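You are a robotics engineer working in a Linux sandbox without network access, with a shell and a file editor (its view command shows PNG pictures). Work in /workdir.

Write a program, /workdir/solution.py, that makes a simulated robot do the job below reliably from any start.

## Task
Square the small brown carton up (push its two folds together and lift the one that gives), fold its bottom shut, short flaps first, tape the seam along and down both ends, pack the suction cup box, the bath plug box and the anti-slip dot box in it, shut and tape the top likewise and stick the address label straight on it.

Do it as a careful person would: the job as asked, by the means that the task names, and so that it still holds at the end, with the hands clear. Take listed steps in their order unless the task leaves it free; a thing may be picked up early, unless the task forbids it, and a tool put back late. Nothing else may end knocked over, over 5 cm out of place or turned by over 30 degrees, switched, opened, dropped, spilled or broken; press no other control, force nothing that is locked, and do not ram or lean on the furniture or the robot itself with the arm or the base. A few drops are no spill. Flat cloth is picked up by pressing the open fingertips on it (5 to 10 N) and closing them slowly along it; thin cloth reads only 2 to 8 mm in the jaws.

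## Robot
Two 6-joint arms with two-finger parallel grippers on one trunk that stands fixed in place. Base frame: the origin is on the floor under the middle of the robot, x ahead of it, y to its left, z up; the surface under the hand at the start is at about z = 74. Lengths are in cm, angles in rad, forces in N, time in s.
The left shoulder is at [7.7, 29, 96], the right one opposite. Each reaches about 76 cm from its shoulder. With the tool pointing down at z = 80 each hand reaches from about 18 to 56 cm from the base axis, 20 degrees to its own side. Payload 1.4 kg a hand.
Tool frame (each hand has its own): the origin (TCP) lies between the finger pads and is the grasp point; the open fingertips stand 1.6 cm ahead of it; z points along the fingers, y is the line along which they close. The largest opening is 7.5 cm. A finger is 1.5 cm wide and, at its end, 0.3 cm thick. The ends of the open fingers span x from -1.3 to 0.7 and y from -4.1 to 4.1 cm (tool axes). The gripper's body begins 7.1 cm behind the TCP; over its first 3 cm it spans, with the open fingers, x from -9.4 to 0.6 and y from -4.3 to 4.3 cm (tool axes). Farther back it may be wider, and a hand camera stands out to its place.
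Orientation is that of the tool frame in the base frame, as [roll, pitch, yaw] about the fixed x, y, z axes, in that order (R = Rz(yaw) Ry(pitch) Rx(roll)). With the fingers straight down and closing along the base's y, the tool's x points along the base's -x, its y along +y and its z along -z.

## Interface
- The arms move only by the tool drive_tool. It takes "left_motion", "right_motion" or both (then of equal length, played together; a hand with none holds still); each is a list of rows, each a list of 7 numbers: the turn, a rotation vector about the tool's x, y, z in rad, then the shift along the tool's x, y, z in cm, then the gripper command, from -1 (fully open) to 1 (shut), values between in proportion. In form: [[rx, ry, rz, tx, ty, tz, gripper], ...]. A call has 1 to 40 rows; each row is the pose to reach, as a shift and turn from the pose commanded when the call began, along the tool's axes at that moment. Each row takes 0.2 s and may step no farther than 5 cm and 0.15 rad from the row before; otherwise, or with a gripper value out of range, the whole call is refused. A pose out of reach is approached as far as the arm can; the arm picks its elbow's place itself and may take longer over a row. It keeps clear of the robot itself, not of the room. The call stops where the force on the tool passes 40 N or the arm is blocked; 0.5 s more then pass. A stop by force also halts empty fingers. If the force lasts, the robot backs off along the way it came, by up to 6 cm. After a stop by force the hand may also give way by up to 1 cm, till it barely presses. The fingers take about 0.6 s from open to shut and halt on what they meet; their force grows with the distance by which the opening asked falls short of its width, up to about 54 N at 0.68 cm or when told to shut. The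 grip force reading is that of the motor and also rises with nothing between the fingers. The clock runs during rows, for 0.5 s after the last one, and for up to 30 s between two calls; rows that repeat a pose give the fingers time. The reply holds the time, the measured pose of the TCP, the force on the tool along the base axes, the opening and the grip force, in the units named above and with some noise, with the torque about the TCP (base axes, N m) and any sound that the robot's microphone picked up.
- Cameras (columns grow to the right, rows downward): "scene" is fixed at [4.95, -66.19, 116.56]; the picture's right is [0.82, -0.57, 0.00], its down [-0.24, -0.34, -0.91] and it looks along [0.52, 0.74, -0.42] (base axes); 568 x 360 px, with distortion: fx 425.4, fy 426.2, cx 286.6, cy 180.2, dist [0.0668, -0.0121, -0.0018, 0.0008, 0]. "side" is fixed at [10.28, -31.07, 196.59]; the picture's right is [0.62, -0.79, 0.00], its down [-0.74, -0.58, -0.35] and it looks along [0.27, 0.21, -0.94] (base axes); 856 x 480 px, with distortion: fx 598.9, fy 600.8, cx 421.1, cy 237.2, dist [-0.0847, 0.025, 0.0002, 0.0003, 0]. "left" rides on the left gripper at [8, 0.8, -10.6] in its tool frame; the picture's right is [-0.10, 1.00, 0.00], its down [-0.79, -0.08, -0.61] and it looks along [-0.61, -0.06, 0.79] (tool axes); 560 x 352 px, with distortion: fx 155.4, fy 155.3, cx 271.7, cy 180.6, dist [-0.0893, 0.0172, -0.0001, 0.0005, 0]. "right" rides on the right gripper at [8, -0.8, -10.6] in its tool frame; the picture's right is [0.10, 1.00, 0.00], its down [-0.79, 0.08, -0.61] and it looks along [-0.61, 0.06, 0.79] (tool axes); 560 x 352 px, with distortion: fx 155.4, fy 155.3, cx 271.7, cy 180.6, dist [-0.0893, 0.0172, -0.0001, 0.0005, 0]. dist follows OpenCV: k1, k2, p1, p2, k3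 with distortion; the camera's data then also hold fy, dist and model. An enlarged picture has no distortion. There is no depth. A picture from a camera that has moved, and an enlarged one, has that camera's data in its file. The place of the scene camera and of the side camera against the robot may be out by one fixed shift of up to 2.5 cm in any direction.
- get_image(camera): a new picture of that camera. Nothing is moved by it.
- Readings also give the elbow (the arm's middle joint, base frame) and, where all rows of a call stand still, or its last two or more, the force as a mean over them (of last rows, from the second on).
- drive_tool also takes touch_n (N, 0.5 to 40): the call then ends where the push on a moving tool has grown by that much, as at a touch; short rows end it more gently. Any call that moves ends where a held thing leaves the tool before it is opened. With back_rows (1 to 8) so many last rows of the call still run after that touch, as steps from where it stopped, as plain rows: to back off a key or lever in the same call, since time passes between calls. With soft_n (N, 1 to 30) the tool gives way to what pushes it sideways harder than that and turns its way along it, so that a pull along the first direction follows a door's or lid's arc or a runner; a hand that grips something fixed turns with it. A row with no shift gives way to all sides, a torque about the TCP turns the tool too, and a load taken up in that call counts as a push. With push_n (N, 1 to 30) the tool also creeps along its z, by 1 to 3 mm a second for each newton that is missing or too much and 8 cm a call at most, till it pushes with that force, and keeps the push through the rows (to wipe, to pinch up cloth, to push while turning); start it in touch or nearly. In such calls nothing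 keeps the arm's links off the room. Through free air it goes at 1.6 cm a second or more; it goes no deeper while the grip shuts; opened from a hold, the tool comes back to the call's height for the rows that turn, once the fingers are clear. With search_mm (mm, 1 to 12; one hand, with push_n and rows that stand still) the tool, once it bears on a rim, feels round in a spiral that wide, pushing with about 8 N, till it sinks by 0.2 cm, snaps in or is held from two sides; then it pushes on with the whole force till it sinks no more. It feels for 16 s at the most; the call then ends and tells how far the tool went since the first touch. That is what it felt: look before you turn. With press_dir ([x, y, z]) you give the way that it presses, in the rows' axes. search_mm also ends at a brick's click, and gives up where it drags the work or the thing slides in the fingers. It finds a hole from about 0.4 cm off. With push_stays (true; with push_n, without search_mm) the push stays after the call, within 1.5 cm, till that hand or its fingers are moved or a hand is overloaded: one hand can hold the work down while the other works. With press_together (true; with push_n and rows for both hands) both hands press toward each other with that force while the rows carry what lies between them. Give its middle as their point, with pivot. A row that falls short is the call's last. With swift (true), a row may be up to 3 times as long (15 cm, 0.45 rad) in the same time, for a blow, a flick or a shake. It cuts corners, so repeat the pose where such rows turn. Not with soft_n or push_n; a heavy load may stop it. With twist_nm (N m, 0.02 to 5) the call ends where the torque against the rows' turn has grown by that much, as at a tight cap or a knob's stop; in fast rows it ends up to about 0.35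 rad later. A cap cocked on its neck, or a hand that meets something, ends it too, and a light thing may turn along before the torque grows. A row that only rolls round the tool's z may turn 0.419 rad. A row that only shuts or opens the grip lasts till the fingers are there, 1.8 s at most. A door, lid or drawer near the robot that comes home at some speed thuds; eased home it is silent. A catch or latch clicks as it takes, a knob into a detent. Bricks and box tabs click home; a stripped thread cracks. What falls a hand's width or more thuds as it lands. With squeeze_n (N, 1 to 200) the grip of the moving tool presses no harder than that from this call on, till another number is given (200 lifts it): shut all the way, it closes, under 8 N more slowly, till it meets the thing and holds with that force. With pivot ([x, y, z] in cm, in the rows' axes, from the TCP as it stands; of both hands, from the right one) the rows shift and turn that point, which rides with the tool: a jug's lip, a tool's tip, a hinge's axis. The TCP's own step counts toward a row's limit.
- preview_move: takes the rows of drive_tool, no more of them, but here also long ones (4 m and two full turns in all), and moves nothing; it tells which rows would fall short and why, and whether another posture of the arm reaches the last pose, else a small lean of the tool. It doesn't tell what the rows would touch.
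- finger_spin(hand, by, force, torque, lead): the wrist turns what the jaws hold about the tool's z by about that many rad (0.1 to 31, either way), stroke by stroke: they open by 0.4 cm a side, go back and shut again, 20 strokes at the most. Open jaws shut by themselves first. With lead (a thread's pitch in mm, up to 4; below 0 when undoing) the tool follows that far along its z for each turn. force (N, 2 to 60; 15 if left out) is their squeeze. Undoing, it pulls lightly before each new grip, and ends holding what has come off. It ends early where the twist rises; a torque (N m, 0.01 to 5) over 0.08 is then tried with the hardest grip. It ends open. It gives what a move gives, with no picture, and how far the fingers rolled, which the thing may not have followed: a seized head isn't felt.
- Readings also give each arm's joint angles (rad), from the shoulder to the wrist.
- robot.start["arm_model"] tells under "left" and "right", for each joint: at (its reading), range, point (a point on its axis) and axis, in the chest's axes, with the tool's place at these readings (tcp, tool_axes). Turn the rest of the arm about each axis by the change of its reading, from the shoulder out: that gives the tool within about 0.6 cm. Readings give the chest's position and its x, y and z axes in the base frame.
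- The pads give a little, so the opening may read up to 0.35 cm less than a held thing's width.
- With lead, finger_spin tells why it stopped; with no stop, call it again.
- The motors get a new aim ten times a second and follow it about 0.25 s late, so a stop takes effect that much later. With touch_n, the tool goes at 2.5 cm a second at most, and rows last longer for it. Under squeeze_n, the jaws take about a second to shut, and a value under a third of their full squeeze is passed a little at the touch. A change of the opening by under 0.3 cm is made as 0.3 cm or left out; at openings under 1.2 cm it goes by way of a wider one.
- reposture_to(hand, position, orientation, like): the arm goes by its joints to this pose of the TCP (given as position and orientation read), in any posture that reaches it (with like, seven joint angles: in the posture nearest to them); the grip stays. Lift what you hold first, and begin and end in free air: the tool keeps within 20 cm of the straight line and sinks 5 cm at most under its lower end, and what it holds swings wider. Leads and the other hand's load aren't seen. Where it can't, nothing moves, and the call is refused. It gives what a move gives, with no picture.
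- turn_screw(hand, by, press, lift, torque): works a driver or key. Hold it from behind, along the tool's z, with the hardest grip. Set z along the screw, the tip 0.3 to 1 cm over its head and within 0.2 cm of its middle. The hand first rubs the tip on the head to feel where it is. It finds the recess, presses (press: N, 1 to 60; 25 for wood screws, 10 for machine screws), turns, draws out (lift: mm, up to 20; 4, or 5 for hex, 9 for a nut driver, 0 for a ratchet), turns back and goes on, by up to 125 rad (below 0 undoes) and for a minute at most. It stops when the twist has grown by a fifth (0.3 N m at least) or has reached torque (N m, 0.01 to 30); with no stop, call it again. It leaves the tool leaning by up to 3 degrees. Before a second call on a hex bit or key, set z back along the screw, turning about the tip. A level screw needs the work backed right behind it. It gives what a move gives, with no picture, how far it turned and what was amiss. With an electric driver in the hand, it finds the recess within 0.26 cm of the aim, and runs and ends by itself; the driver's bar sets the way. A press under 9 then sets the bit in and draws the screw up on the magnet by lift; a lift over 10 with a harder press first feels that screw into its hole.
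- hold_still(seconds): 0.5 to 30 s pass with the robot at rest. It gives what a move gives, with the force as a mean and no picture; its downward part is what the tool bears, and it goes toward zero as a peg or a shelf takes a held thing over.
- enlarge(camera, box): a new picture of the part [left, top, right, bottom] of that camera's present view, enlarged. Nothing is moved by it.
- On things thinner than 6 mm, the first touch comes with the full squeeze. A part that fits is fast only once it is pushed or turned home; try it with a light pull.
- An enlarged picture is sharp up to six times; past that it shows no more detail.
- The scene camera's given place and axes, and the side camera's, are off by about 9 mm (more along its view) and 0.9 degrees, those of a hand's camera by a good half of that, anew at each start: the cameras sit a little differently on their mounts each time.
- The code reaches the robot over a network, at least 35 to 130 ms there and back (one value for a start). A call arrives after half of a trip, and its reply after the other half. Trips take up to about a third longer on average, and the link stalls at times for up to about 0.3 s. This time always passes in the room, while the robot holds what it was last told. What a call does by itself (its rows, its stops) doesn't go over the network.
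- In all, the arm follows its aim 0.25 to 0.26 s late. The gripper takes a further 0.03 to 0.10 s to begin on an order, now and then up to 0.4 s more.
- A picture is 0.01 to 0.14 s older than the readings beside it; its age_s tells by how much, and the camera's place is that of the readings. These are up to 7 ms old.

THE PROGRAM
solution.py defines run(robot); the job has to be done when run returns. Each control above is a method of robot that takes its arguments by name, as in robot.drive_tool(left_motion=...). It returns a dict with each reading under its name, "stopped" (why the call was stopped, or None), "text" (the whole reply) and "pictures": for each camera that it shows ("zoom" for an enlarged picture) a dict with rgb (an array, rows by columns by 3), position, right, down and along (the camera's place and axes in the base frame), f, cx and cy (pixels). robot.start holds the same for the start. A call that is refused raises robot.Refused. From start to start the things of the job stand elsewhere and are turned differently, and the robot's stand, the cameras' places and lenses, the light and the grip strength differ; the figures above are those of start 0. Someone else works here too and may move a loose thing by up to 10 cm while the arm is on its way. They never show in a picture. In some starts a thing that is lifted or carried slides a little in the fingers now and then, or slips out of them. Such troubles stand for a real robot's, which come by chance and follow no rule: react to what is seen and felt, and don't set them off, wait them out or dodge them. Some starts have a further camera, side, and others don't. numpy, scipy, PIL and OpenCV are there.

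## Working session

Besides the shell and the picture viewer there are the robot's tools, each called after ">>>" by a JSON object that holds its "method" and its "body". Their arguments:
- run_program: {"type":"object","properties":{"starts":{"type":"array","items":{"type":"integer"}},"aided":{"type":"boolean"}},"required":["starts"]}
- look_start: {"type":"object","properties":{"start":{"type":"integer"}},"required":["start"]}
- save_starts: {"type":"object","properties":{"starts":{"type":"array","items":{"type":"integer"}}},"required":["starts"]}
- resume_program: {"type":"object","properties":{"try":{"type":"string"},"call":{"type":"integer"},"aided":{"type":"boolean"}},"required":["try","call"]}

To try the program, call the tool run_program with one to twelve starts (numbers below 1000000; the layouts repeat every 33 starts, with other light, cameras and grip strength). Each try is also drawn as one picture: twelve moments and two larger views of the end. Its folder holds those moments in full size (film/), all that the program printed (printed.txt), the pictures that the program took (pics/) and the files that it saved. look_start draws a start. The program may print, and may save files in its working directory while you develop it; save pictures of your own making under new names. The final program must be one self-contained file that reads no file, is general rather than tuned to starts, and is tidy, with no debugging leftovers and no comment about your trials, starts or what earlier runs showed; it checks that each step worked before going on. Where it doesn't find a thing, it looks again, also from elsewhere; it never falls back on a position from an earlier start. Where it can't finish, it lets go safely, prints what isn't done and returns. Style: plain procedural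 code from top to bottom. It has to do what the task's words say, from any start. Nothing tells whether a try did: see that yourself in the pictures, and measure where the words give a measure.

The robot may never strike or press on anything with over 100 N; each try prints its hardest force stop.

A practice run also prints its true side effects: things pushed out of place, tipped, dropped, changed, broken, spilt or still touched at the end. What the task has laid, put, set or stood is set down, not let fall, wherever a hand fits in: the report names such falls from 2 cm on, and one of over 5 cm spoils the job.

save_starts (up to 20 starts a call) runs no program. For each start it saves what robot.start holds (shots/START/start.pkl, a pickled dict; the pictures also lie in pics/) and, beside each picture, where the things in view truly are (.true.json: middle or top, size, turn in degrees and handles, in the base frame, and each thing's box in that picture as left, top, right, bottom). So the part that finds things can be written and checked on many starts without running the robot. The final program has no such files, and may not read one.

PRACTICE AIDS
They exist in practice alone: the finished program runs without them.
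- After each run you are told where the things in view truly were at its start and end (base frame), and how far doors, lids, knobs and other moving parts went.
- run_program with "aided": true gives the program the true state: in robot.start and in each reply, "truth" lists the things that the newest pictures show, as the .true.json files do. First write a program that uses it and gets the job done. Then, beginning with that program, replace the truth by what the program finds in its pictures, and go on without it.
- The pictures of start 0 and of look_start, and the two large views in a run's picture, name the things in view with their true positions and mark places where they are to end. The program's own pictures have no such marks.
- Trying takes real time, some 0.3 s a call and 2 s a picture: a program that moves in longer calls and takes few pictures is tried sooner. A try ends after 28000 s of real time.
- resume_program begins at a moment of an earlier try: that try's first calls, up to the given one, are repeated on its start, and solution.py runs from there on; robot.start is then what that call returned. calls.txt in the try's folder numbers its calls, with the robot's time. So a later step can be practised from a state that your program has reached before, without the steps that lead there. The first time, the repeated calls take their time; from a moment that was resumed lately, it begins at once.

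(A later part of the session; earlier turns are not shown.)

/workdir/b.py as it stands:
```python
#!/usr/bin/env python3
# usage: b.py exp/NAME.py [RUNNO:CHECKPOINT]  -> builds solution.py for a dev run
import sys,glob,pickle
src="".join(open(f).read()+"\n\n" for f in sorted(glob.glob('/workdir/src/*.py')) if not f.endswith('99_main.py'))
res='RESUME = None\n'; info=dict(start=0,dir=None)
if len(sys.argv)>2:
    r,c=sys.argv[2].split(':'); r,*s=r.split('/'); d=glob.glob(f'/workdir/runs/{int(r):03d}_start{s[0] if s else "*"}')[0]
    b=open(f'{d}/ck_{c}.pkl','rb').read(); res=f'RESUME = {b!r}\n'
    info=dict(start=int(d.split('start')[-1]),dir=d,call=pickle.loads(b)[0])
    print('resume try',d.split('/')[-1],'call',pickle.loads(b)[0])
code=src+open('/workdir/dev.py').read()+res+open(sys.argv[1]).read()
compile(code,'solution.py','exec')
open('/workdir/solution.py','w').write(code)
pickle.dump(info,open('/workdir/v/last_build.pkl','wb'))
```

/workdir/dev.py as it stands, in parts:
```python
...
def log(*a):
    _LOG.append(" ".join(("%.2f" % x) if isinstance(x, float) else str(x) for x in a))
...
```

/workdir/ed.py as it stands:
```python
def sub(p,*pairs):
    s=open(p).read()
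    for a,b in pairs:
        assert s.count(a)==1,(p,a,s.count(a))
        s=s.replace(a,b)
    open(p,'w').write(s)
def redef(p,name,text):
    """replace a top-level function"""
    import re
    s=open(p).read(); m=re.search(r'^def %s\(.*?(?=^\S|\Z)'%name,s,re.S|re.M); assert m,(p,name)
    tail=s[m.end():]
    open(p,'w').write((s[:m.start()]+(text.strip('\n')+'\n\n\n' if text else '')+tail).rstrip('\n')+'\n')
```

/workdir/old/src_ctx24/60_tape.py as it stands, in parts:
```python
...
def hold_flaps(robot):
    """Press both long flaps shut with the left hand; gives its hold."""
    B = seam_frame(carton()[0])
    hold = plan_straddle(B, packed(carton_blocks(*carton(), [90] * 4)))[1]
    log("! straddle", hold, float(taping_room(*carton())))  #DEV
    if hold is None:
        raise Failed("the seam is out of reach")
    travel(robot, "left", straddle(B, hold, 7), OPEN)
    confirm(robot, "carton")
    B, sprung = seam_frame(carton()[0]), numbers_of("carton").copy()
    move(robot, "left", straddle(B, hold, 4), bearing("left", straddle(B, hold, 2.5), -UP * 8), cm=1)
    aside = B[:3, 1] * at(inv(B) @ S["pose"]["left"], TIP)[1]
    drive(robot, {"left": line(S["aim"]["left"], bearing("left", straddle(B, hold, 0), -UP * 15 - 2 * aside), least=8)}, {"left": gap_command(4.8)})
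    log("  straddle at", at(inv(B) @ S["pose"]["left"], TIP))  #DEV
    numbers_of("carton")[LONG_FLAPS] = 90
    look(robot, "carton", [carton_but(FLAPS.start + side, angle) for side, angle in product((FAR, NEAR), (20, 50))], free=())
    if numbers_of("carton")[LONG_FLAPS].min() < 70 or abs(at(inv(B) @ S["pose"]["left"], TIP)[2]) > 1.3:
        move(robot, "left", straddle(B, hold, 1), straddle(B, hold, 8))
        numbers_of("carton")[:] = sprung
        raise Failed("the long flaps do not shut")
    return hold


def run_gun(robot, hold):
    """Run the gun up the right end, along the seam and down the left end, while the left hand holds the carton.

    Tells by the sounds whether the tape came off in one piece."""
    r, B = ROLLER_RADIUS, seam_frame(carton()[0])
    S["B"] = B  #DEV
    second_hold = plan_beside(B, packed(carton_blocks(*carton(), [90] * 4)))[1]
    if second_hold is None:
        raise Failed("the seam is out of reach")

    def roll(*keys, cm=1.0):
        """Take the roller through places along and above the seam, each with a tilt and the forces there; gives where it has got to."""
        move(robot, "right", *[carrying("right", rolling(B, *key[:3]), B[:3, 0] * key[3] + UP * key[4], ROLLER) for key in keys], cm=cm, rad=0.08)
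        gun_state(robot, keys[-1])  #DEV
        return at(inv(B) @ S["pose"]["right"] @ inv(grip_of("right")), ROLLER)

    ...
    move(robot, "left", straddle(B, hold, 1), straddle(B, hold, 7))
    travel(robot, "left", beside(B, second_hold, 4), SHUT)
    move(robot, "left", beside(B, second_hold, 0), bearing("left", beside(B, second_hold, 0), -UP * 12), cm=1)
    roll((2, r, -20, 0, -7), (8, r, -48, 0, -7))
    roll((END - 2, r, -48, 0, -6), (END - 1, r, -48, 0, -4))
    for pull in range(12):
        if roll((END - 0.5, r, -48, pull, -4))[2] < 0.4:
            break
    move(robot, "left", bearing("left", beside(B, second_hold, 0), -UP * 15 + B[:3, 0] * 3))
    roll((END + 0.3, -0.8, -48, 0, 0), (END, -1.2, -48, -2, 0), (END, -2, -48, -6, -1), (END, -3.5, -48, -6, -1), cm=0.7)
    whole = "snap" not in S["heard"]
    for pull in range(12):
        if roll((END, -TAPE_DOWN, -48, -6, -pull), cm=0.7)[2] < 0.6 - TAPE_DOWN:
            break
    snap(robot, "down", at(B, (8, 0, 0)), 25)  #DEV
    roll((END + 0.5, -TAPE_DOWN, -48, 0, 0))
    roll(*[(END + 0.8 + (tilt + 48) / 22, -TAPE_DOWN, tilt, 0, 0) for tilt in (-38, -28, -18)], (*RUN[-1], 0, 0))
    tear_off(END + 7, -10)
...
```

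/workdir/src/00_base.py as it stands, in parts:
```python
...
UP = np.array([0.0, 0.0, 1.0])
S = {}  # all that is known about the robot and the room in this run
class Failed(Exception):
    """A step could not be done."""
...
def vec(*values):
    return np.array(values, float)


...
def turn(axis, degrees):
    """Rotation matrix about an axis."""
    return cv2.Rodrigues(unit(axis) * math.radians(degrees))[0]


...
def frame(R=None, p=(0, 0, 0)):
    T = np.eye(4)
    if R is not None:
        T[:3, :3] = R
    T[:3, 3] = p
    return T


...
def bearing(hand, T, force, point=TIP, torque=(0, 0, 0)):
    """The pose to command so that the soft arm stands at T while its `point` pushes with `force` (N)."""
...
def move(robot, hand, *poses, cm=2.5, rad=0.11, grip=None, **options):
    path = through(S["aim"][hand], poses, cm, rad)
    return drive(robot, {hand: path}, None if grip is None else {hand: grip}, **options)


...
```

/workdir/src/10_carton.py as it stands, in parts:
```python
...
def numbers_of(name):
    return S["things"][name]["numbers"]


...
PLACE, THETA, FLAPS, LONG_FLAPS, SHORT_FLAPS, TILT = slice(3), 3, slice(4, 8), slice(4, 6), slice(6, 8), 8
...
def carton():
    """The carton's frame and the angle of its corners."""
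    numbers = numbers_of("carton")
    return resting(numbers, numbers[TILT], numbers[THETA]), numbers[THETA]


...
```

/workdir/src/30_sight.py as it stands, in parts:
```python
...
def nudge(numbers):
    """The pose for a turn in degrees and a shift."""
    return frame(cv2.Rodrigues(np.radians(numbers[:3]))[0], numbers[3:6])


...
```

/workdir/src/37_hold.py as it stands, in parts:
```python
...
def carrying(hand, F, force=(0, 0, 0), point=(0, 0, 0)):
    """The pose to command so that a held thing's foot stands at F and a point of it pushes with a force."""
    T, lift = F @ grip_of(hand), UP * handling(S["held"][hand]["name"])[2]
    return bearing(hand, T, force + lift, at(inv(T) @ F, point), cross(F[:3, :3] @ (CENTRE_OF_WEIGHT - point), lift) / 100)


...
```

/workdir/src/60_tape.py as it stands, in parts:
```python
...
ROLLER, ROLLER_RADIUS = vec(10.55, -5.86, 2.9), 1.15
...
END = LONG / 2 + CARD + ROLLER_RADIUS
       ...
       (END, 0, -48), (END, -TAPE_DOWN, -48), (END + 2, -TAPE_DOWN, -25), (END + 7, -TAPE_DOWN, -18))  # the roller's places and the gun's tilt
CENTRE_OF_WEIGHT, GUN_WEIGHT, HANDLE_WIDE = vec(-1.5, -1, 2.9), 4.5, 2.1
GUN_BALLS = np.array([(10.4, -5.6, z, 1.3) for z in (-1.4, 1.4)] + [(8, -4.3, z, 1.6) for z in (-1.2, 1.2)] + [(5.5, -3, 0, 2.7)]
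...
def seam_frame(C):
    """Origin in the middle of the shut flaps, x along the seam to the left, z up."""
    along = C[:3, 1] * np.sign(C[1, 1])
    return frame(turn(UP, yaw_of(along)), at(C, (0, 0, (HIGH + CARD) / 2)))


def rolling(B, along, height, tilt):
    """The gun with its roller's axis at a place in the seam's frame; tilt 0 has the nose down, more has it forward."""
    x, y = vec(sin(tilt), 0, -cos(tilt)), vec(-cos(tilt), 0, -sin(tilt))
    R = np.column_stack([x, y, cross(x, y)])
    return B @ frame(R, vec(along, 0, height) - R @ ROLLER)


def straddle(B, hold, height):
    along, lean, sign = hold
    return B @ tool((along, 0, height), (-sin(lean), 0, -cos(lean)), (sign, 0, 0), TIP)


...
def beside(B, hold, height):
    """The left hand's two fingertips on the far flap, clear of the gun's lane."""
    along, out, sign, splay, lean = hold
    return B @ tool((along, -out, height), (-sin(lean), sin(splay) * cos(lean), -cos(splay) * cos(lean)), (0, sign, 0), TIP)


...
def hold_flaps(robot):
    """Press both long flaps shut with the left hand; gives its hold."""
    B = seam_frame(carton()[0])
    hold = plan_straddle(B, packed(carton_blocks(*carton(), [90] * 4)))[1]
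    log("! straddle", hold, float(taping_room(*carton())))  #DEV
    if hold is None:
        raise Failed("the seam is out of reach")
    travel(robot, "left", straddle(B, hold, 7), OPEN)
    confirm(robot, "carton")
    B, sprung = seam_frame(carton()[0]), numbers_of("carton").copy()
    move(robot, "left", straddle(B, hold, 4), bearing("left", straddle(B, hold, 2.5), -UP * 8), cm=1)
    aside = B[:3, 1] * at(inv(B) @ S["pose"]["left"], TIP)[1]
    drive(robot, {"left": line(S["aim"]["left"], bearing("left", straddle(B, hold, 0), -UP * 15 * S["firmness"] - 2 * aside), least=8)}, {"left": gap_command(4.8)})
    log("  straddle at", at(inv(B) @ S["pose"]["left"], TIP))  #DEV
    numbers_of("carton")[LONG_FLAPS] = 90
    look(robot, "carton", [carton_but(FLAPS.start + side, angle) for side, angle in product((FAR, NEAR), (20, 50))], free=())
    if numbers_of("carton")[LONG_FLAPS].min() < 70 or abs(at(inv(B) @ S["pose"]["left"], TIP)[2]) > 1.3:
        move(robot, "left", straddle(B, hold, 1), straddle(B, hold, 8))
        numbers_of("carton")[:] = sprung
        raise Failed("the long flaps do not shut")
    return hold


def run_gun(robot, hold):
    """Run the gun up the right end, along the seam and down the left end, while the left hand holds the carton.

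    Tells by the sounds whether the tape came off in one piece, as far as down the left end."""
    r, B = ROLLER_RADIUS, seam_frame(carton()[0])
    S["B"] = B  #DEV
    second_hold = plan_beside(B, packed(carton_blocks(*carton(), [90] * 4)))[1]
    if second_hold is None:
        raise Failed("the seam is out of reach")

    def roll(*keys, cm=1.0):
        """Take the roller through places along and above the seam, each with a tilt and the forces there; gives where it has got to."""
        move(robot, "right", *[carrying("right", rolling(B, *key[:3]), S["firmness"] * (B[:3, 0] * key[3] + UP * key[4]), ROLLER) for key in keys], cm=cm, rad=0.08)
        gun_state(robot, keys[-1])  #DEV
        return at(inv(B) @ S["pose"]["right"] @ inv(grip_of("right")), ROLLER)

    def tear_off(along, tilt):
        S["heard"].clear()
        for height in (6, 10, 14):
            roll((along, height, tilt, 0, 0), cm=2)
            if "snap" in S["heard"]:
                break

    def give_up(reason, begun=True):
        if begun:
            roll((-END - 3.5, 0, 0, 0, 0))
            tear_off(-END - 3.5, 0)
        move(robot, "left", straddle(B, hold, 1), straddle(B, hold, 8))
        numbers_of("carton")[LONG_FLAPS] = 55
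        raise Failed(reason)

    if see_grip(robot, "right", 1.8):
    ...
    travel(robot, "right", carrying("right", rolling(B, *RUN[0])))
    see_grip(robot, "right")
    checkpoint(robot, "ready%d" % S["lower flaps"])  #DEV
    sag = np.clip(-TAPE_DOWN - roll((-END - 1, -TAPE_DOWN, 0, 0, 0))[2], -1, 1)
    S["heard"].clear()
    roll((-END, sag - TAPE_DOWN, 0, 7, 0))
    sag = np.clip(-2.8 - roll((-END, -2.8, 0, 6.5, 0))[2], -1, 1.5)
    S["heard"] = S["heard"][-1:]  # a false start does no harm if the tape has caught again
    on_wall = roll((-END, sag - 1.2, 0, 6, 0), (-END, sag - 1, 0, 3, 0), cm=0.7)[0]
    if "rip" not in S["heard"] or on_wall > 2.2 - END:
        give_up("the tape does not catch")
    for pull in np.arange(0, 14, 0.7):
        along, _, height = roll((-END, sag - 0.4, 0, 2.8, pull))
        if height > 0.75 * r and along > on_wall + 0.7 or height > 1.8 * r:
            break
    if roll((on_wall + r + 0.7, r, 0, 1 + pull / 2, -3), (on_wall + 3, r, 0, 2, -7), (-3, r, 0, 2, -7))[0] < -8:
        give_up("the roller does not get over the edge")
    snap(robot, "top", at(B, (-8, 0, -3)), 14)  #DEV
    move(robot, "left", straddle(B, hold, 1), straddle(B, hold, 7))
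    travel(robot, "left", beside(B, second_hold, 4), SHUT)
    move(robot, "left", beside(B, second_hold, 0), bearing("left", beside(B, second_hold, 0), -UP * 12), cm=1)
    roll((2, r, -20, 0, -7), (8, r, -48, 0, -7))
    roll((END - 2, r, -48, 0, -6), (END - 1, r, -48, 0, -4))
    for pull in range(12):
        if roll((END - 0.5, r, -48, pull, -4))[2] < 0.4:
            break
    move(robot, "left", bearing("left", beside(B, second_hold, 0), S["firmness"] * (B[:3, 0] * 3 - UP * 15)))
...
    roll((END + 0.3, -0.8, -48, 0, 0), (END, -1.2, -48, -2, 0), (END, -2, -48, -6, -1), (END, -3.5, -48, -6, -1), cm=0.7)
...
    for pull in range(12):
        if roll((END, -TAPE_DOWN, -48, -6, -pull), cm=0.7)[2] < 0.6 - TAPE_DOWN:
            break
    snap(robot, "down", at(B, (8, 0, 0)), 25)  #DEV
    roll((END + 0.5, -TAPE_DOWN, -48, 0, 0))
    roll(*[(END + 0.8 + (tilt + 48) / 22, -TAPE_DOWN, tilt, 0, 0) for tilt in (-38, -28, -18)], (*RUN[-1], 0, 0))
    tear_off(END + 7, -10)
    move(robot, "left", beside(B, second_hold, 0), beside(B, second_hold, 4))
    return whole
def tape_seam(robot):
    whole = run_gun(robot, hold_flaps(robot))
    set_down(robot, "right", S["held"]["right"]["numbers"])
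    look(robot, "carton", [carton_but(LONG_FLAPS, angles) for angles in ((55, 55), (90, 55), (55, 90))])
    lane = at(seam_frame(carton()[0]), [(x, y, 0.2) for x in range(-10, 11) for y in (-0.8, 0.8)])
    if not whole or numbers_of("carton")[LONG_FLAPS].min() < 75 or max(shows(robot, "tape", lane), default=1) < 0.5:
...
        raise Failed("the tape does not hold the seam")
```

View /workdir/v/a.jpg

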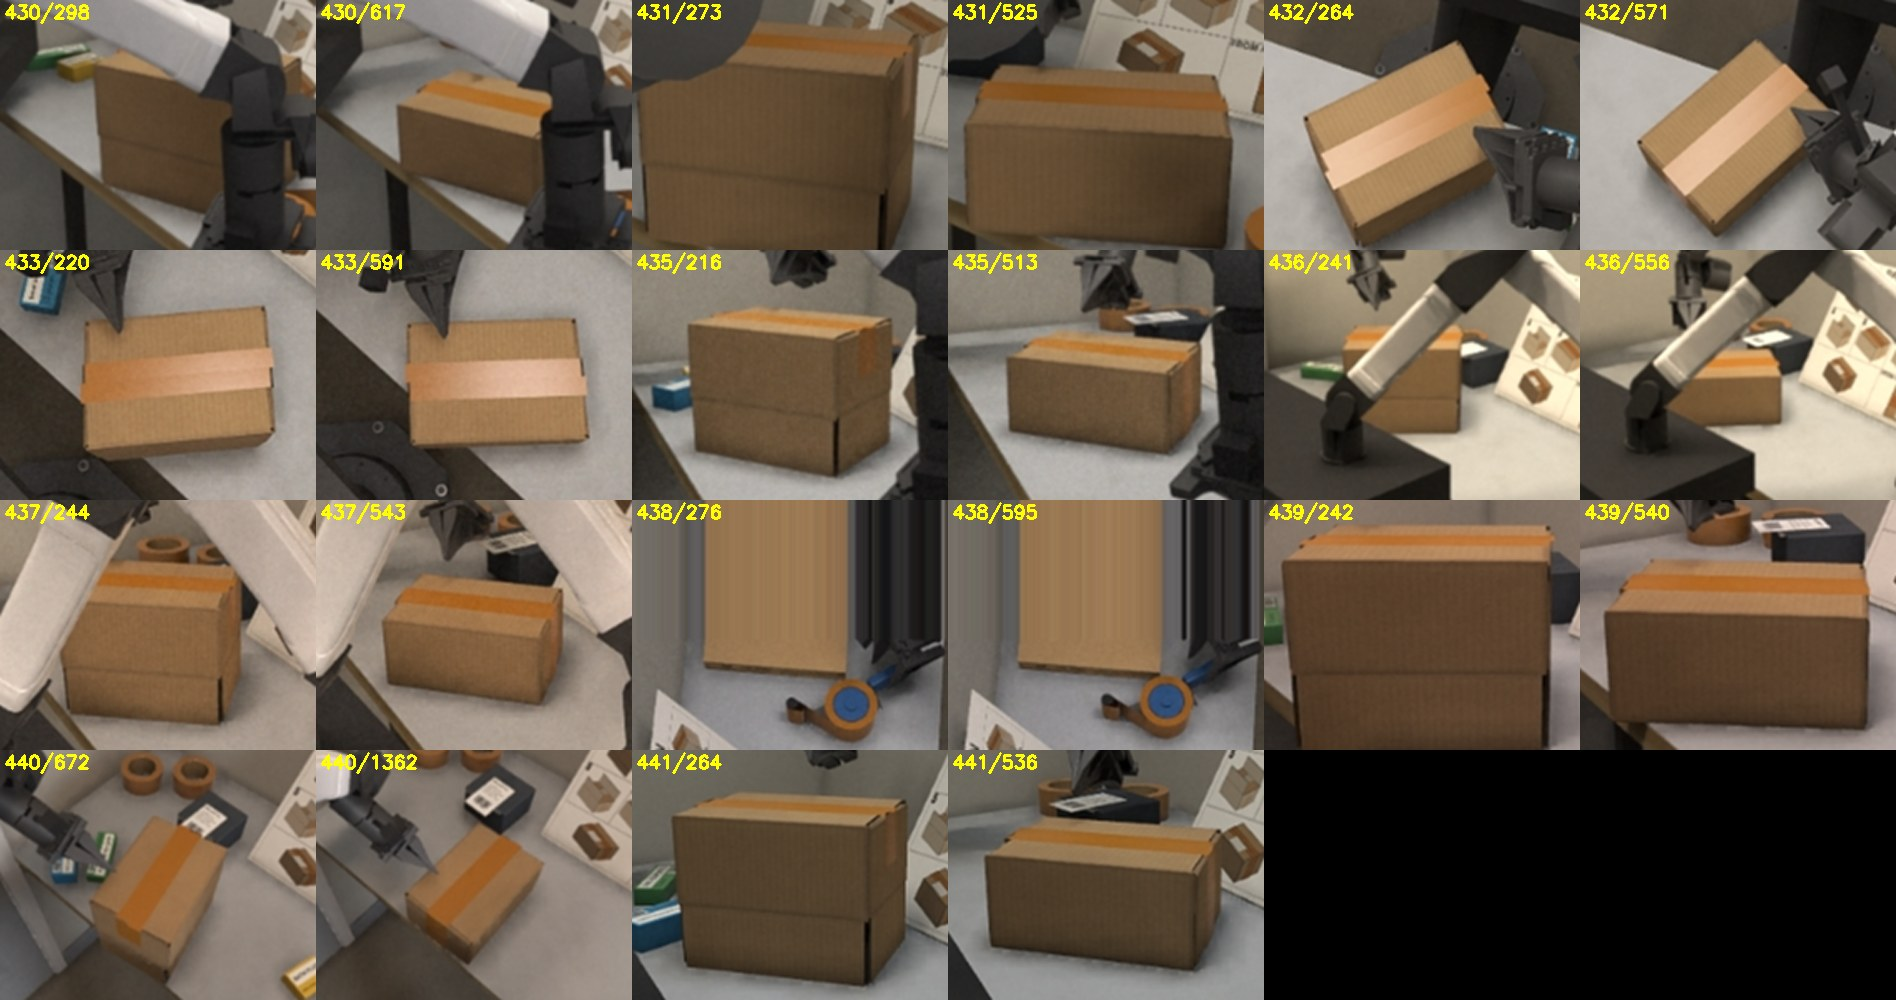

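```bash
cd /workdir && python - <<'E'
from ed import *
sub('src/60_tape.py',
 ('''B[:3, 0] * key[3] + UP * key[4], ROLLER)''','''S["firmness"] * (B[:3, 0] * key[3] + UP * key[4]), ROLLER)'''),
 ('''-UP * 15 - 2 * aside)''','''-UP * 15 * S["firmness"] - 2 * aside)'''),
 ('''bearing("left", beside(B, second_hold, 0), -UP * 15 + B[:3, 0] * 3))
''','''bearing("left", beside(B, second_hold, 0), S["firmness"] * (B[:3, 0] * 3 - UP * 15)))
    rips = S["heard"].count("rip")
'''),
 ('''    whole = "snap" not in S["heard"]
''','''    whole = "snap" not in S["heard"] and S["heard"].count("rip") > rips
'''),
 ('''Tells by the sounds whether the tape came off in one piece.''','''Tells by the sounds whether the tape came off in one piece, as far as down the left end.'''),
 ('''< 0.5:
        raise Failed("the tape does not hold the seam")''','''< 0.5:
        S["firmness"] = min(S["firmness"] + 0.2, 1.4)
        raise Failed("the tape does not hold the seam")'''))
E
grep -n '"first corner"' src/*.py | cut -c1-200; cat src/99_main.py
cat > exp/tq.py <<'E'
def experiment(robot):
    S["firmness"] = 1.4
    B = seam_frame(carton()[0])
    move(robot, "left", bearing("left", straddle(B, (8, 30, 1), 0), -UP * 15 * S["firmness"]))
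    log("! whole", run_gun(robot, (8, 30, 1)))
E
./b.py exp/tq.py 104/440:ready0
```

```text
src/35_survey.py:93:    S.update({"things": {}, "lower flaps": 0, "first corner": None})
src/65_pack.py:30:    for hand, way in [(hand, way) for hand, way in product(HANDS, (1, -1)) if S["first corner"] in (None, (far_side(C, hand), way))]:
src/65_pack.py:112:        S["first corner"] = far_side(carton()[0], hand), way
def run(robot):
    begin(robot)
    left_over = carry_out(robot, steps())
    print("Not done: %s." % "; ".join(step[0] for step in left_over) if left_over else "The carton is packed, taped and labelled.")
resume try 104_start440 call 349
```

>>> {"method": "resume_program", "body": {"try": "104_start440", "call": 349, "aided": true}}

```text
start 440: the program ran to its end; ended at 666 s after 17 calls; force stops 0; side effects: order gun is still touched; picture: runs/105_start440/film.png
truly, at the start (base frame, cm): small brown carton middle [38.3, -19.3, 74.2], turned -151.0 degrees; suction cup box middle [46.7, 2.6, 75.8], turned -143.0 degrees; small brown carton inside top [36.2, -15.4, 81.8], turned -151.0 degrees; bath plug box middle [57.1, -7.0, 75.5], turned -61.0 degrees; anti-slip dot box middle [60.4, 8.6, 75.3], turned 169.0 degrees; address label middle [64.3, -14.4, 81.5], turned -137.0 degrees; small brown carton left wall middle [41.4, -17.7, 74.8], turned to 2.0 degrees (shut 90.0, open 0.0); small brown carton front top flap middle [42.6, -27.1, 74.2], turned to 0.0 degrees (shut 90.0, open 0.0); small brown carton back wall middle [25.2, -26.5, 75.1], turned to 178.0 degrees (shut 90.0, open 0.0); small brown carton left top flap middle [45.5, -25.1, 74.8], turned to 0.0 degrees (shut 90.0, open 0.0); small brown carton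 back top flap middle [29.5, -34.3, 75.1], turned to 0.0 degrees (shut 90.0, open 0.0); small brown carton front bottom flap middle [34.1, -11.6, 74.2], turned to 0.0 degrees (shut 90.0, open 0.0); small brown carton left bottom flap middle [37.3, -10.2, 74.8], turned to 0.0 degrees (shut 90.0, open 0.0); small brown carton back bottom flap middle [20.9, -18.8, 75.1], turned to 0.0 degrees (shut 90.0, open 0.0); leaflet middle [50.9, -46.9, 87.3], turned -136.0 degrees; label feeder middle [66.6, -16.8, 77.7], turned -137.0 degrees
truly, at the end (base frame, cm): small brown carton middle [32.2, -9.0, 86.6], turned -57.0 degrees; suction cup box middle [59.0, 16.9, 75.8], turned 151.0 degrees; small brown carton inside top [38.6, -4.8, 91.1], turned -57.0 degrees; bath plug box middle [59.7, -2.4, 75.5], turned -29.0 degrees; anti-slip dot box middle [56.1, 6.3, 75.3], turned 165.0 degrees; address label middle [64.3, -14.4, 81.5], turned -137.0 degrees; blue tape gun middle [52.6, -22.9, 120.6], turned -117.0 degrees; small brown carton left bottom flap middle [34.7, 1.0, 91.0], turned to 95.6 degrees (shut 90.0, open 0.0); small brown carton front bottom flap middle [35.4, -6.9, 91.7], turned to 90.5 degrees (shut 90.0, open 0.0); small brown carton back bottom flap middle [42.2, -3.3, 91.7], turned to 90.4 degrees (shut 90.0, open 0.0); small brown carton left wall middle [32.8, 4.3, 86.6], turned to 87.4 degrees (shut 90.0, open 0.0); small brown carton right bottom flap middle [42.9, -11.2, 90.9], turned to 96.1 degrees (shut 90.0, open 0.0); small brown carton back wall middle [45.4, -1.2, 86.6], turned to 92.6 degrees (shut 90.0, open 0.0); small brown carton right wall middle [44.9, -14.5, 86.6], turned to 87.4 degrees (shut 90.0, open 0.0); small brown carton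 left top flap middle [32.8, 4.2, 78.2], turned to 1.2 degrees (shut 90.0, open 0.0); small brown carton front top flap middle [32.2, -8.9, 77.8], turned to 1.2 degrees (shut 90.0, open 0.0)
truly, parts that move: small brown carton left wall turns from 90 (shut) to 0 (open) degrees: 2 at the start, 2 to 135 on the way, 87.4 at the end; small brown carton front top flap turns from 90 (shut) to 0 (open) degrees: 0 at the start, -10 to 4 on the way, 1.2 at the end; small brown carton back wall turns from 90 (shut) to 0 (open) degrees: 178 at the start, 45 to 178 on the way, 92.6 at the end; small brown carton left top flap turns from 90 (shut) to 0 (open) degrees: 0 at the start, 0 to 1.6 on the way, 1.2 at the end; small brown carton back top flap turns from 90 (shut) to 0 (open) degrees: 0 at the start, 0 to 12.7 on the way, 12.7 at the end; small brown carton front bottom flap turns from 90 (shut) to 0 (open) degrees: 0 at the start, -3.6 to 90.5 on the way, 90.5 at the end; small brown carton left bottom flap turns from 90 (shut) to 0 (open) degrees: 0 at the start, 0 to 163.8 on the way, 95.6 at the end; small brown carton back bottom flap turns from 90 (shut) to 0 (open) degrees: 0 at the start, -7.8 to 90.5 on the way, 90.4 at the end
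```

```bash
cd /workdir; d=$(ls -d runs/105*); echo $d; grep "roll \[\|heard\|FAILED\|whole\|in hand\|Error" $d/log.txt | cut -c1-140
```

```text
runs/105_start440
#353 see in hand [ 0.  -0.5] [ 0. -0.  0. -0.] s54 n82 d1.02
#357 see in hand [ 0.  -0.3] [ 0.1 -0.1  0.  -0. ] s56 n91 d1.23 ck ready0 call 357
#358 roll [-13.5  -5.    0.    0.    0. ] -> [-13.3   0.   -5. ] 1 gun [0.4 0.1 0.3] box [ 0.2 -1. ]
#359 roll [-12.5  -5.    0.    7.    0. ] -> [-9.8 -0.1 -4.6] 4 gun [0.  0.3 0.5] box [ 4.2 -1.3]
#360 roll [-12.5  -2.8   0.    6.5   0. ] -> [-3.5  2.4 -3.4] 13 gun [0.2 0.1 0.3] box [14.1  0.1]
#361 roll [-12.5  -0.4   0.    3.    0. ] -> [-7.   1.3 -0.9] 8 gun [0.6 0.  0.4] box [14.1  0.1]
#362 roll [-16.   0.   0.   0.   0.] -> [-15.8   0.3  -0. ] 0 gun [0.7 0.  0.3] box [14.1  0.1]
#363 roll [-16.   6.   0.   0.   0.] -> [-15.8   0.2   6.1] -0 gun [0.6 0.  0.4] box [14.1  0.1]
#364 roll [-16.  10.   0.   0.   0.] -> [-16.1   0.1  10. ] -0 gun [0.6 0.1 0.4] box [14.1  0.1]
#365 roll [-16.  14.   0.   0.   0.] -> [-16.1   0.3  14. ] -0 gun [0.6 0.1 0.5] box [14.1  0.1]
    log("! whole", run_gun(robot, (8, 30, 1)))
```

```bash
cd /workdir && python - <<'E'
from ed import *
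sub('src/60_tape.py',
 ('''S["firmness"] * (B[:3, 0] * key[3] + UP * key[4]), ROLLER)''','''B[:3, 0] * key[3] + UP * key[4] * (S["firmness"] if key[4] < -3 else 1), ROLLER)'''),
 ('''-UP * 15 * S["firmness"] - 2 * aside)''','''-UP * 15 - 2 * aside)'''),
 ('''S["firmness"] * (B[:3, 0] * 3 - UP * 15)))''','''-UP * 15 + B[:3, 0] * 3))'''))
E
cat > exp/tq.py <<'E'
def experiment(robot):
    global see_grip
    see_grip = lambda *a: False
    S["firmness"] = 1.5
    S["held"]["right"]["grip"] = nudge(vec(3, 0, 0, 0, 0, 0)) @ S["held"]["right"]["grip"]
    log("! whole", run_gun(robot, (8, 30, 1)))
E
./b.py exp/tq.py 104/440:ready0
```

```text
resume try 104_start440 call 349
```

>>> {"method": "resume_program", "body": {"try": "104_start440", "call": 349, "aided": true}}

```text
start 440: the program ran to its end; ended at 649 s after 1 calls; force stops 0; side effects: order carton back bottom is still touched; order carton front bottom is still touched; order gun is still touched; picture: runs/106_start440/film.png
truly, at the start (base frame, cm): small brown carton middle [38.3, -19.3, 74.2], turned -151.0 degrees; suction cup box middle [46.7, 2.6, 75.8], turned -143.0 degrees; small brown carton inside top [36.2, -15.4, 81.8], turned -151.0 degrees; bath plug box middle [57.1, -7.0, 75.5], turned -61.0 degrees; anti-slip dot box middle [60.4, 8.6, 75.3], turned 169.0 degrees; address label middle [64.3, -14.4, 81.5], turned -137.0 degrees; small brown carton left wall middle [41.4, -17.7, 74.8], turned to 2.0 degrees (shut 90.0, open 0.0); small brown carton front top flap middle [42.6, -27.1, 74.2], turned to 0.0 degrees (shut 90.0, open 0.0); small brown carton back wall middle [25.2, -26.5, 75.1], turned to 178.0 degrees (shut 90.0, open 0.0); small brown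 carton left top flap middle [45.5, -25.1, 74.8], turned to 0.0 degrees (shut 90.0, open 0.0); small brown carton back top flap middle [29.5, -34.3, 75.1], turned to 0.0 degrees (shut 90.0, open 0.0); small brown carton front bottom flap middle [34.1, -11.6, 74.2], turned to 0.0 degrees (shut 90.0, open 0.0); small brown carton left bottom flap middle [37.3, -10.2, 74.8], turned to 0.0 degrees (shut 90.0, open 0.0); small brown carton back bottom flap middle [20.9, -18.8, 75.1], turned to 0.0 degrees (shut 90.0, open 0.0); leaflet middle [50.9, -46.9, 87.3], turned -136.0 degrees; label feeder middle [66.6, -16.8, 77.7], turned -137.0 degrees
truly, at the end (base frame, cm): small brown carton middle [34.2, -11.5, 86.6], turned -49.0 degrees; suction cup box middle [59.0, 16.9, 75.8], turned 151.0 degrees; small brown carton inside top [40.0, -6.5, 91.1], turned -49.0 degrees; bath plug box middle [59.7, -2.4, 75.5], turned -29.0 degrees; anti-slip dot box middle [56.1, 6.3, 75.3], turned 165.0 degrees; address label middle [64.3, -14.4, 81.5], turned -137.0 degrees; small brown carton left bottom flap middle [35.3, -1.3, 90.9], turned to 95.6 degrees (shut 90.0, open 0.0); blue tape gun middle [52.8, -22.5, 101.1], turned -151.0 degrees; small brown carton left wall middle [32.9, 1.7, 86.6], turned to 87.4 degrees (shut 90.0, open 0.0); small brown carton front bottom flap middle [37.1, -9.0, 91.7], turned to 90.4 degrees (shut 90.0, open 0.0); small brown carton back bottom flap middle [43.3, -4.5, 91.7], turned to 90.5 degrees (shut 90.0, open 0.0); small brown carton left top flap middle [33.0, 1.6, 78.2], turned to 1.4 degrees (shut 90.0, open 0.0); small brown carton back wall middle [46.2, -2.0, 86.6], turned to 92.6 degrees (shut 90.0, open 0.0); small brown carton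 right bottom flap middle [45.1, -12.3, 90.9], turned to 96.2 degrees (shut 90.0, open 0.0); small brown carton front top flap middle [34.1, -11.6, 77.8], turned to -1.1 degrees (shut 90.0, open 0.0); small brown carton right wall middle [47.5, -15.2, 86.6], turned to 87.4 degrees (shut 90.0, open 0.0)
truly, parts that move: small brown carton left wall turns from 90 (shut) to 0 (open) degrees: 2 at the start, 2 to 87.4 on the way, 87.4 at the end; small brown carton front top flap turns from 90 (shut) to 0 (open) degrees: 0 at the start, -1.1 to 0 on the way, -1.1 at the end; small brown carton back wall turns from 90 (shut) to 0 (open) degrees: 178 at the start, 92.6 to 178 on the way, 92.6 at the end; small brown carton left top flap turns from 90 (shut) to 0 (open) degrees: 0 at the start, 0 to 1.4 on the way, 1.4 at the end; small brown carton back top flap turns from 90 (shut) to 0 (open) degrees: 0 at the start, 0 to 0 on the way, 0 at the end; small brown carton front bottom flap turns from 90 (shut) to 0 (open) degrees: 0 at the start, 0 to 90.4 on the way, 90.4 at the end; small brown carton left bottom flap turns from 90 (shut) to 0 (open) degrees: 0 at the start, 0 to 95.6 on the way, 95.6 at the end; small brown carton back bottom flap turns from 90 (shut) to 0 (open) degrees: 0 at the start, 0 to 90.5 on the way, 90.5 at the end
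```

```bash
cd /workdir; d=$(ls -d runs/106*); echo $d; grep "roll \[\|heard\|FAILED\|whole\|in hand\|Error" $d/log.txt | cut -c1-140
```

```text
runs/106_start440
    log("! whole", run_gun(robot, (8, 30, 1)))
IndexError: list index out of range
```

```bash
cd /workdir && sed -i 's/    global see_grip/    global see_grip\n    log("go")/' exp/tq.py && ./b.py exp/tq.py 104/440:ready0
```

```text
resume try 104_start440 call 349
```

>>> {"method": "resume_program", "body": {"try": "104_start440", "call": 349, "aided": true}}

```text
start 440: the program ran to its end; ended at 690 s after 23 calls; force stops 0; side effects: order gun is still touched; picture: runs/107_start440/film.png
truly, at the start (base frame, cm): small brown carton middle [38.3, -19.3, 74.2], turned -151.0 degrees; suction cup box middle [46.7, 2.6, 75.8], turned -143.0 degrees; small brown carton inside top [36.2, -15.4, 81.8], turned -151.0 degrees; bath plug box middle [57.1, -7.0, 75.5], turned -61.0 degrees; anti-slip dot box middle [60.4, 8.6, 75.3], turned 169.0 degrees; address label middle [64.3, -14.4, 81.5], turned -137.0 degrees; small brown carton left wall middle [41.4, -17.7, 74.8], turned to 2.0 degrees (shut 90.0, open 0.0); small brown carton front top flap middle [42.6, -27.1, 74.2], turned to 0.0 degrees (shut 90.0, open 0.0); small brown carton back wall middle [25.2, -26.5, 75.1], turned to 178.0 degrees (shut 90.0, open 0.0); small brown carton left top flap middle [45.5, -25.1, 74.8], turned to 0.0 degrees (shut 90.0, open 0.0); small brown carton back top flap middle [29.5, -34.3, 75.1], turned to 0.0 degrees (shut 90.0, open 0.0); small brown carton front bottom flap middle [34.1, -11.6, 74.2], turned to 0.0 degrees (shut 90.0, open 0.0); small brown carton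 left bottom flap middle [37.3, -10.2, 74.8], turned to 0.0 degrees (shut 90.0, open 0.0); small brown carton back bottom flap middle [20.9, -18.8, 75.1], turned to 0.0 degrees (shut 90.0, open 0.0); leaflet middle [50.9, -46.9, 87.3], turned -136.0 degrees; label feeder middle [66.6, -16.8, 77.7], turned -137.0 degrees
truly, at the end (base frame, cm): small brown carton middle [34.1, -11.6, 86.6], turned -49.0 degrees; suction cup box middle [59.0, 16.9, 75.8], turned 151.0 degrees; small brown carton inside top [39.9, -6.6, 91.1], turned -49.0 degrees; bath plug box middle [59.7, -2.4, 75.5], turned -29.0 degrees; anti-slip dot box middle [56.1, 6.3, 75.3], turned 165.0 degrees; address label middle [64.3, -14.4, 81.5], turned -137.0 degrees; blue tape gun middle [27.4, 6.7, 112.5], turned -56.0 degrees; small brown carton left bottom flap middle [35.2, -1.3, 91.0], turned to 95.6 degrees (shut 90.0, open 0.0); small brown carton back bottom flap middle [43.3, -4.5, 91.7], turned to 90.5 degrees (shut 90.0, open 0.0); small brown carton left wall middle [32.9, 1.7, 86.6], turned to 87.4 degrees (shut 90.0, open 0.0); small brown carton back wall middle [46.2, -2.0, 86.6], turned to 92.6 degrees (shut 90.0, open 0.0); small brown carton front bottom flap middle [37.0, -9.1, 91.7], turned to 90.4 degrees (shut 90.0, open 0.0); small brown carton right bottom flap middle [45.1, -12.3, 90.9], turned to 96.2 degrees (shut 90.0, open 0.0); small brown carton left top flap middle [32.9, 1.6, 78.2], turned to 1.4 degrees (shut 90.0, open 0.0); small brown carton back top flap middle [46.1, -2.1, 77.8], turned to 1.2 degrees (shut 90.0, open 0.0); small brown carton right wall middle [47.5, -15.3, 86.6], turned to 87.4 degrees (shut 90.0, open 0.0)
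truly, parts that move: small brown carton left wall turns from 90 (shut) to 0 (open) degrees: 2 at the start, 2 to 87.4 on the way, 87.4 at the end; small brown carton front top flap turns from 90 (shut) to 0 (open) degrees: 0 at the start, -1.3 to 0 on the way, -1.3 at the end; small brown carton back wall turns from 90 (shut) to 0 (open) degrees: 178 at the start, 92.6 to 178 on the way, 92.6 at the end; small brown carton left top flap turns from 90 (shut) to 0 (open) degrees: 0 at the start, 0 to 1.4 on the way, 1.4 at the end; small brown carton back top flap turns from 90 (shut) to 0 (open) degrees: 0 at the start, 0 to 1.8 on the way, 1.2 at the end; small brown carton front bottom flap turns from 90 (shut) to 0 (open) degrees: 0 at the start, 0 to 90.4 on the way, 90.4 at the end; small brown carton left bottom flap turns from 90 (shut) to 0 (open) degrees: 0 at the start, 0 to 95.6 on the way, 95.6 at the end; small brown carton back bottom flap turns from 90 (shut) to 0 (open) degrees: 0 at the start, 0 to 90.5 on the way, 90.5 at the end
```

```bash
cd /workdir; d=$(ls -d runs/107*); echo $d; grep "roll \[\|heard\|FAILED\|whole\|in hand\|Error" $d/log.txt | cut -c1-140
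```

```text
runs/107_start440
#351 roll [-13.5  -5.    0.    0.    0. ] -> [-13.3   0.1  -5.2] 0 gun [0.6 0.1 0.3] box [ 0.1 -0.5]
   #352 drive_tool heard: rip
#352 roll [-12.5  -4.8   0.    7.    0. ] -> [-12.5   0.1  -4.7] 0 gun [0.1 0.2 0.4] box [ 0.1 -0.5]
   #353 drive_tool heard: rip
#353 roll [-12.5  -2.8   0.    6.5   0. ] -> [-12.6   0.2  -3.2] -0 gun [0.3 0.1 0.4] box [ 0.1 -0.5]
   #354 drive_tool heard: rip
#354 roll [-12.5  -0.6   0.    3.    0. ] -> [-12.8  -0.   -0.5] -1 gun [0.4 0.1 0.3] box [ 0.1 -0.5]
#355 roll [-12.5  -0.    0.    2.8   0. ] -> [-12.4  -0.    0.2] 0 gun [0.4 0.1 0.3] box [ 0.1 -0.5]
#356 roll [-12.5  -0.    0.    2.8   0.7] -> [-11.2  -0.4   0.9] 2 gun [0.6 0.1 0.3] box [ 0.1 -0.5]
   #357 drive_tool heard: rip, rip, rip
#357 roll [-3.   1.2  0.   2.  -7. ] -> [-1.9  0.1  0.7] 2 gun [0.6 0.1 0.5] box [ 0.1 -0.5]
   #362 drive_tool heard: rip, rip, rip
#362 roll [  8.    1.2 -48.    0.   -7. ] -> [7.1 0.6 1.1] -50 gun [ 0.5  0.4 -0.3] box [ 0.1 -0.4]
#363 roll [ 11.5   1.2 -48.    0.   -4. ] -> [10.6  0.7  1.3] -51 gun [ 0.5  0.3 -0.4] box [ 0.1 -0.4]
#364 roll [ 12.    1.2 -48.    0.   -4. ] -> [12.6  0.5 -0.3] -47 gun [ 0.6  0.3 -0.5] box [ 0.1 -0.4]
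   #366 drive_tool heard: snap, rip
#366 roll [ 12.5  -3.5 -48.   -6.   -1. ] -> [11.8  0.4 -3.4] -49 gun [ 0.8  0.4 -0.5] box [ 0.1 -0.4]
   #367 drive_tool heard: rip
#367 roll [ 12.5  -5.  -48.   -6.    0. ] -> [11.8  0.3 -4.6] -49 gun [ 0.8  0.4 -0.5] box [ 0.1 -0.4]
#369 roll [ 13.  -5. -48.   0.   0.] -> [13.1 -0.1 -4.9] -48 gun [ 0.5  0.3 -0.6] box [ 0.1 -0.4]
#370 roll [ 19.5  -5.  -18.    0.    0. ] -> [19.5  0.2 -5. ] -18 gun [ 0.7  0.2 -0.3] box [ 0.1 -0.4]
   #371 drive_tool heard: snap
#371 roll [ 19.5   6.  -10.    0.    0. ] -> [19.6  0.2  6.1] -10 gun [ 1.3  0.3 -0.2] box [ 0.1 -0.4]
! whole False
```

```bash
cd /workdir && cp old/src_ctx24/60_tape.py src/60_tape.py && python - <<'E'
from ed import *
sub('src/60_tape.py',
 ('''CENTRE_OF_WEIGHT, GUN_WEIGHT''','''STRETCHES = ("right end", "right half", "left half", "left end")
TWISTS = (0, 2.5, -2.5)  # tape sticks only where the roller lies flat; these are tried in turn on a stretch that stays bare
CENTRE_OF_WEIGHT, GUN_WEIGHT'''),
 ('''def straddle(B, hold, height):''','''def stretch_at(along, height):
    on_top = height >= ROLLER_RADIUS
    return STRETCHES[int(on_top) if along < 0 else 3 - int(on_top)]


def twisted(B, along, height, tilt):
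    """The rolling gun, turned about its way by the twist that is due on that stretch."""
    stretch = stretch_at(along, height)
    axis = (1, 0, 0) if "half" in stretch else UP if S["lower flaps"] else -UP
    return rolling(B @ frame(turn(axis, TWISTS[S["bare"].count(stretch) % len(TWISTS)]), (along, 0, height)), 0, 0, tilt)


def straddle(B, hold, height):'''),
 ('''Tells by the sounds whether the tape came off in one piece."""
    r, B = ROLLER_RADIUS, seam_frame(carton()[0])''','''Tells by the sounds whether the tape came off in one piece all the way, and notes the first bare stretch if not."""
    r, B, bare = ROLLER_RADIUS, seam_frame(carton()[0]), []'''),
 ('''carrying("right", rolling(B, *key[:3]), B[:3, 0]''','''carrying("right", twisted(B, *key[:3]), B[:3, 0]'''),
 ('''    def tear_off(along, tilt):''','''    def lay(*keys, cm=1.0):
        """Roll, and listen for the tape coming off."""
        before = len(S["heard"])
        place = roll(*keys, cm=cm)
        if "rip" not in S["heard"][before:] or "snap" in S["heard"][before:]:
            bare.append(stretch_at(*keys[-1][:2]))
        return place

    def tear_off(along, tilt):'''),
 ('''        numbers_of("carton")[LONG_FLAPS] = 55
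''','''        numbers_of("carton")[LONG_FLAPS] = 55
        S["bare"] += bare[:1]
'''),
 ('''on_wall = roll(''','''on_wall = lay('''),
 ('''    if roll((on_wall + r + 0.7''','''    if lay((on_wall + r + 0.7'''),
 ('''    roll((END - 2, r, -48, 0, -6)''','''    lay((END - 2, r, -48, 0, -6)'''),
 ('''    roll((END + 0.3, -0.8, -48, 0, 0)''','''    lay((END + 0.3, -0.8, -48, 0, 0)'''),
 ('''    whole = "snap" not in S["heard"]
''','''    whole = "snap" not in S["heard"] and "left end" not in bare
    S["bare"] = [stretch for stretch in S["bare"] if "half" in stretch] if whole else S["bare"] + bare[:1]
'''))
sub('src/35_survey.py',('''"first corner": None})''','''"first corner": None, "bare": []})'''))
E
grep -n "^def turn" -A3 src/00_base.py
cat > exp/tq.py <<'E'
def experiment(robot):
    global see_grip, snap
    log("go")
    see_grip = lambda *a: False
    snap = lambda *a, **k: None
    S["bare"] = ["right end", "left half"]
    log("! whole", run_gun(robot, (8, 30, 1)), S["bare"])
E
./b.py exp/tq.py 104/440:ready0
```

```text
40:def turn(axis, degrees):
41-    """Rotation matrix about an axis."""
42-    return cv2.Rodrigues(unit(axis) * math.radians(degrees))[0]
43-
--
69:def turned(T, point, axis, degrees):
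70-    R = turn(axis, degrees)
71-    return frame(R @ T[:3, :3], point + R @ (T[:3, 3] - point))
72-
resume try 104_start440 call 349
```

>>> {"method": "resume_program", "body": {"try": "104_start440", "call": 349, "aided": true}}

```text
start 440: the program ran to its end; ended at 661 s after 9 calls; force stops 0; side effects: order gun is still touched; picture: runs/108_start440/film.png
truly, at the start (base frame, cm): small brown carton middle [38.3, -19.3, 74.2], turned -151.0 degrees; suction cup box middle [46.7, 2.6, 75.8], turned -143.0 degrees; small brown carton inside top [36.2, -15.4, 81.8], turned -151.0 degrees; bath plug box middle [57.1, -7.0, 75.5], turned -61.0 degrees; anti-slip dot box middle [60.4, 8.6, 75.3], turned 169.0 degrees; address label middle [64.3, -14.4, 81.5], turned -137.0 degrees; small brown carton left wall middle [41.4, -17.7, 74.8], turned to 2.0 degrees (shut 90.0, open 0.0); small brown carton front top flap middle [42.6, -27.1, 74.2], turned to 0.0 degrees (shut 90.0, open 0.0); small brown carton back wall middle [25.2, -26.5, 75.1], turned to 178.0 degrees (shut 90.0, open 0.0); small brown carton left top flap middle [45.5, -25.1, 74.8], turned to 0.0 degrees (shut 90.0, open 0.0); small brown carton back top flap middle [29.5, -34.3, 75.1], turned to 0.0 degrees (shut 90.0, open 0.0); small brown carton front bottom flap middle [34.1, -11.6, 74.2], turned to 0.0 degrees (shut 90.0, open 0.0); small brown carton left bottom flap middle [37.3, -10.2, 74.8], turned to 0.0 degrees (shut 90.0, open 0.0); small brown carton back bottom flap middle [20.9, -18.8, 75.1], turned to 0.0 degrees (shut 90.0, open 0.0); leaflet middle [50.9, -46.9, 87.3], turned -136.0 degrees; label feeder middle [66.6, -16.8, 77.7], turned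 -137.0 degrees
truly, at the end (base frame, cm): small brown carton middle [34.4, -11.5, 86.6], turned -50.0 degrees; suction cup box middle [59.0, 16.9, 75.8], turned 151.0 degrees; small brown carton inside top [40.3, -6.5, 91.1], turned -50.0 degrees; bath plug box middle [59.7, -2.4, 75.5], turned -29.0 degrees; anti-slip dot box middle [56.1, 6.3, 75.3], turned 165.0 degrees; address label middle [64.3, -14.4, 81.5], turned -137.0 degrees; blue tape gun middle [52.8, -22.6, 116.6], turned -128.0 degrees; small brown carton left bottom flap middle [35.6, -1.2, 91.0], turned to 95.6 degrees (shut 90.0, open 0.0); small brown carton front bottom flap middle [37.3, -9.0, 91.7], turned to 90.4 degrees (shut 90.0, open 0.0); small brown carton back bottom flap middle [43.7, -4.5, 91.7], turned to 90.5 degrees (shut 90.0, open 0.0); small brown carton left wall middle [33.3, 1.8, 86.6], turned to 87.4 degrees (shut 90.0, open 0.0); small brown carton back wall middle [46.6, -2.1, 86.6], turned to 92.6 degrees (shut 90.0, open 0.0); small brown carton right bottom flap middle [45.4, -12.3, 90.9], turned to 96.2 degrees (shut 90.0, open 0.0); small brown carton left top flap middle [33.3, 1.7, 78.2], turned to 1.4 degrees (shut 90.0, open 0.0); small brown carton right wall middle [47.7, -15.3, 86.6], turned to 87.4 degrees (shut 90.0, open 0.0); small brown carton front top flap middle [34.4, -11.6, 77.8], turned to -1.1 degrees (shut 90.0, open 0.0)
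truly, parts that move: small brown carton left wall turns from 90 (shut) to 0 (open) degrees: 2 at the start, 2 to 87.4 on the way, 87.4 at the end; small brown carton front top flap turns from 90 (shut) to 0 (open) degrees: 0 at the start, -1.1 to 0 on the way, -1.1 at the end; small brown carton back wall turns from 90 (shut) to 0 (open) degrees: 178 at the start, 92.6 to 178 on the way, 92.6 at the end; small brown carton left top flap turns from 90 (shut) to 0 (open) degrees: 0 at the start, 0 to 1.4 on the way, 1.4 at the end; small brown carton back top flap turns from 90 (shut) to 0 (open) degrees: 0 at the start, 0 to 1.7 on the way, 1.7 at the end; small brown carton front bottom flap turns from 90 (shut) to 0 (open) degrees: 0 at the start, 0 to 90.4 on the way, 90.4 at the end; small brown carton left bottom flap turns from 90 (shut) to 0 (open) degrees: 0 at the start, 0 to 95.6 on the way, 95.6 at the end; small brown carton back bottom flap turns from 90 (shut) to 0 (open) degrees: 0 at the start, 0 to 90.5 on the way, 90.5 at the end
```

```bash
cd /workdir; d=$(ls -d runs/108*); echo $d; grep "roll \[\|heard\|FAILED\|whole\|in hand\|Error" $d/log.txt | cut -c1-110
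```

```text
runs/108_start440
#351 roll [-13.5  -5.    0.    0.    0. ] -> [-13.2   0.1  -5.2] 1 gun [0.5 0.1 0.3] box [ 0.1 -0.5]
#352 roll [-12.5  -4.8   0.    7.    0. ] -> [-12.3   0.2  -4.8] 1 gun [0.1 0.2 0.4] box [ 0.1 -0.5]
#353 roll [-12.5  -2.8   0.    6.5   0. ] -> [-12.4   0.3  -3.2] 0 gun [0.1 0.2 0.4] box [ 0.1 -0.5]
#354 roll [-12.5  -0.6   0.    3.    0. ] -> [-12.7  -0.1  -0.5] -0 gun [0.3 0.2 0.4] box [ 0.1 -0.5]
   #355 drive_tool heard: rip
#355 roll [-16.   0.   0.   0.   0.] -> [-15.7   0.4  -0.3] 1 gun [0.6 0.  0.4] box [ 0.1 -0.5]
#356 roll [-16.   6.   0.   0.   0.] -> [-15.7   0.1   6.2] 0 gun [0.6 0.  0.5] box [ 0.1 -0.5]
   #357 drive_tool heard: snap
#357 roll [-16.  10.   0.   0.   0.] -> [-15.9   0.1  10.2] 0 gun [0.7 0.1 0.5] box [ 0.1 -0.5]
    log("! whole", run_gun(robot, (8, 30, 1)), S["bare"])
```

```bash
cd /workdir && sed -i 's/^TWISTS = (0, 2.5, -2.5)/TWISTS = (0, 4.5, -4.5)/' src/60_tape.py && ./b.py exp/tq.py 104/440:ready0
```

```text
resume try 104_start440 call 349
```

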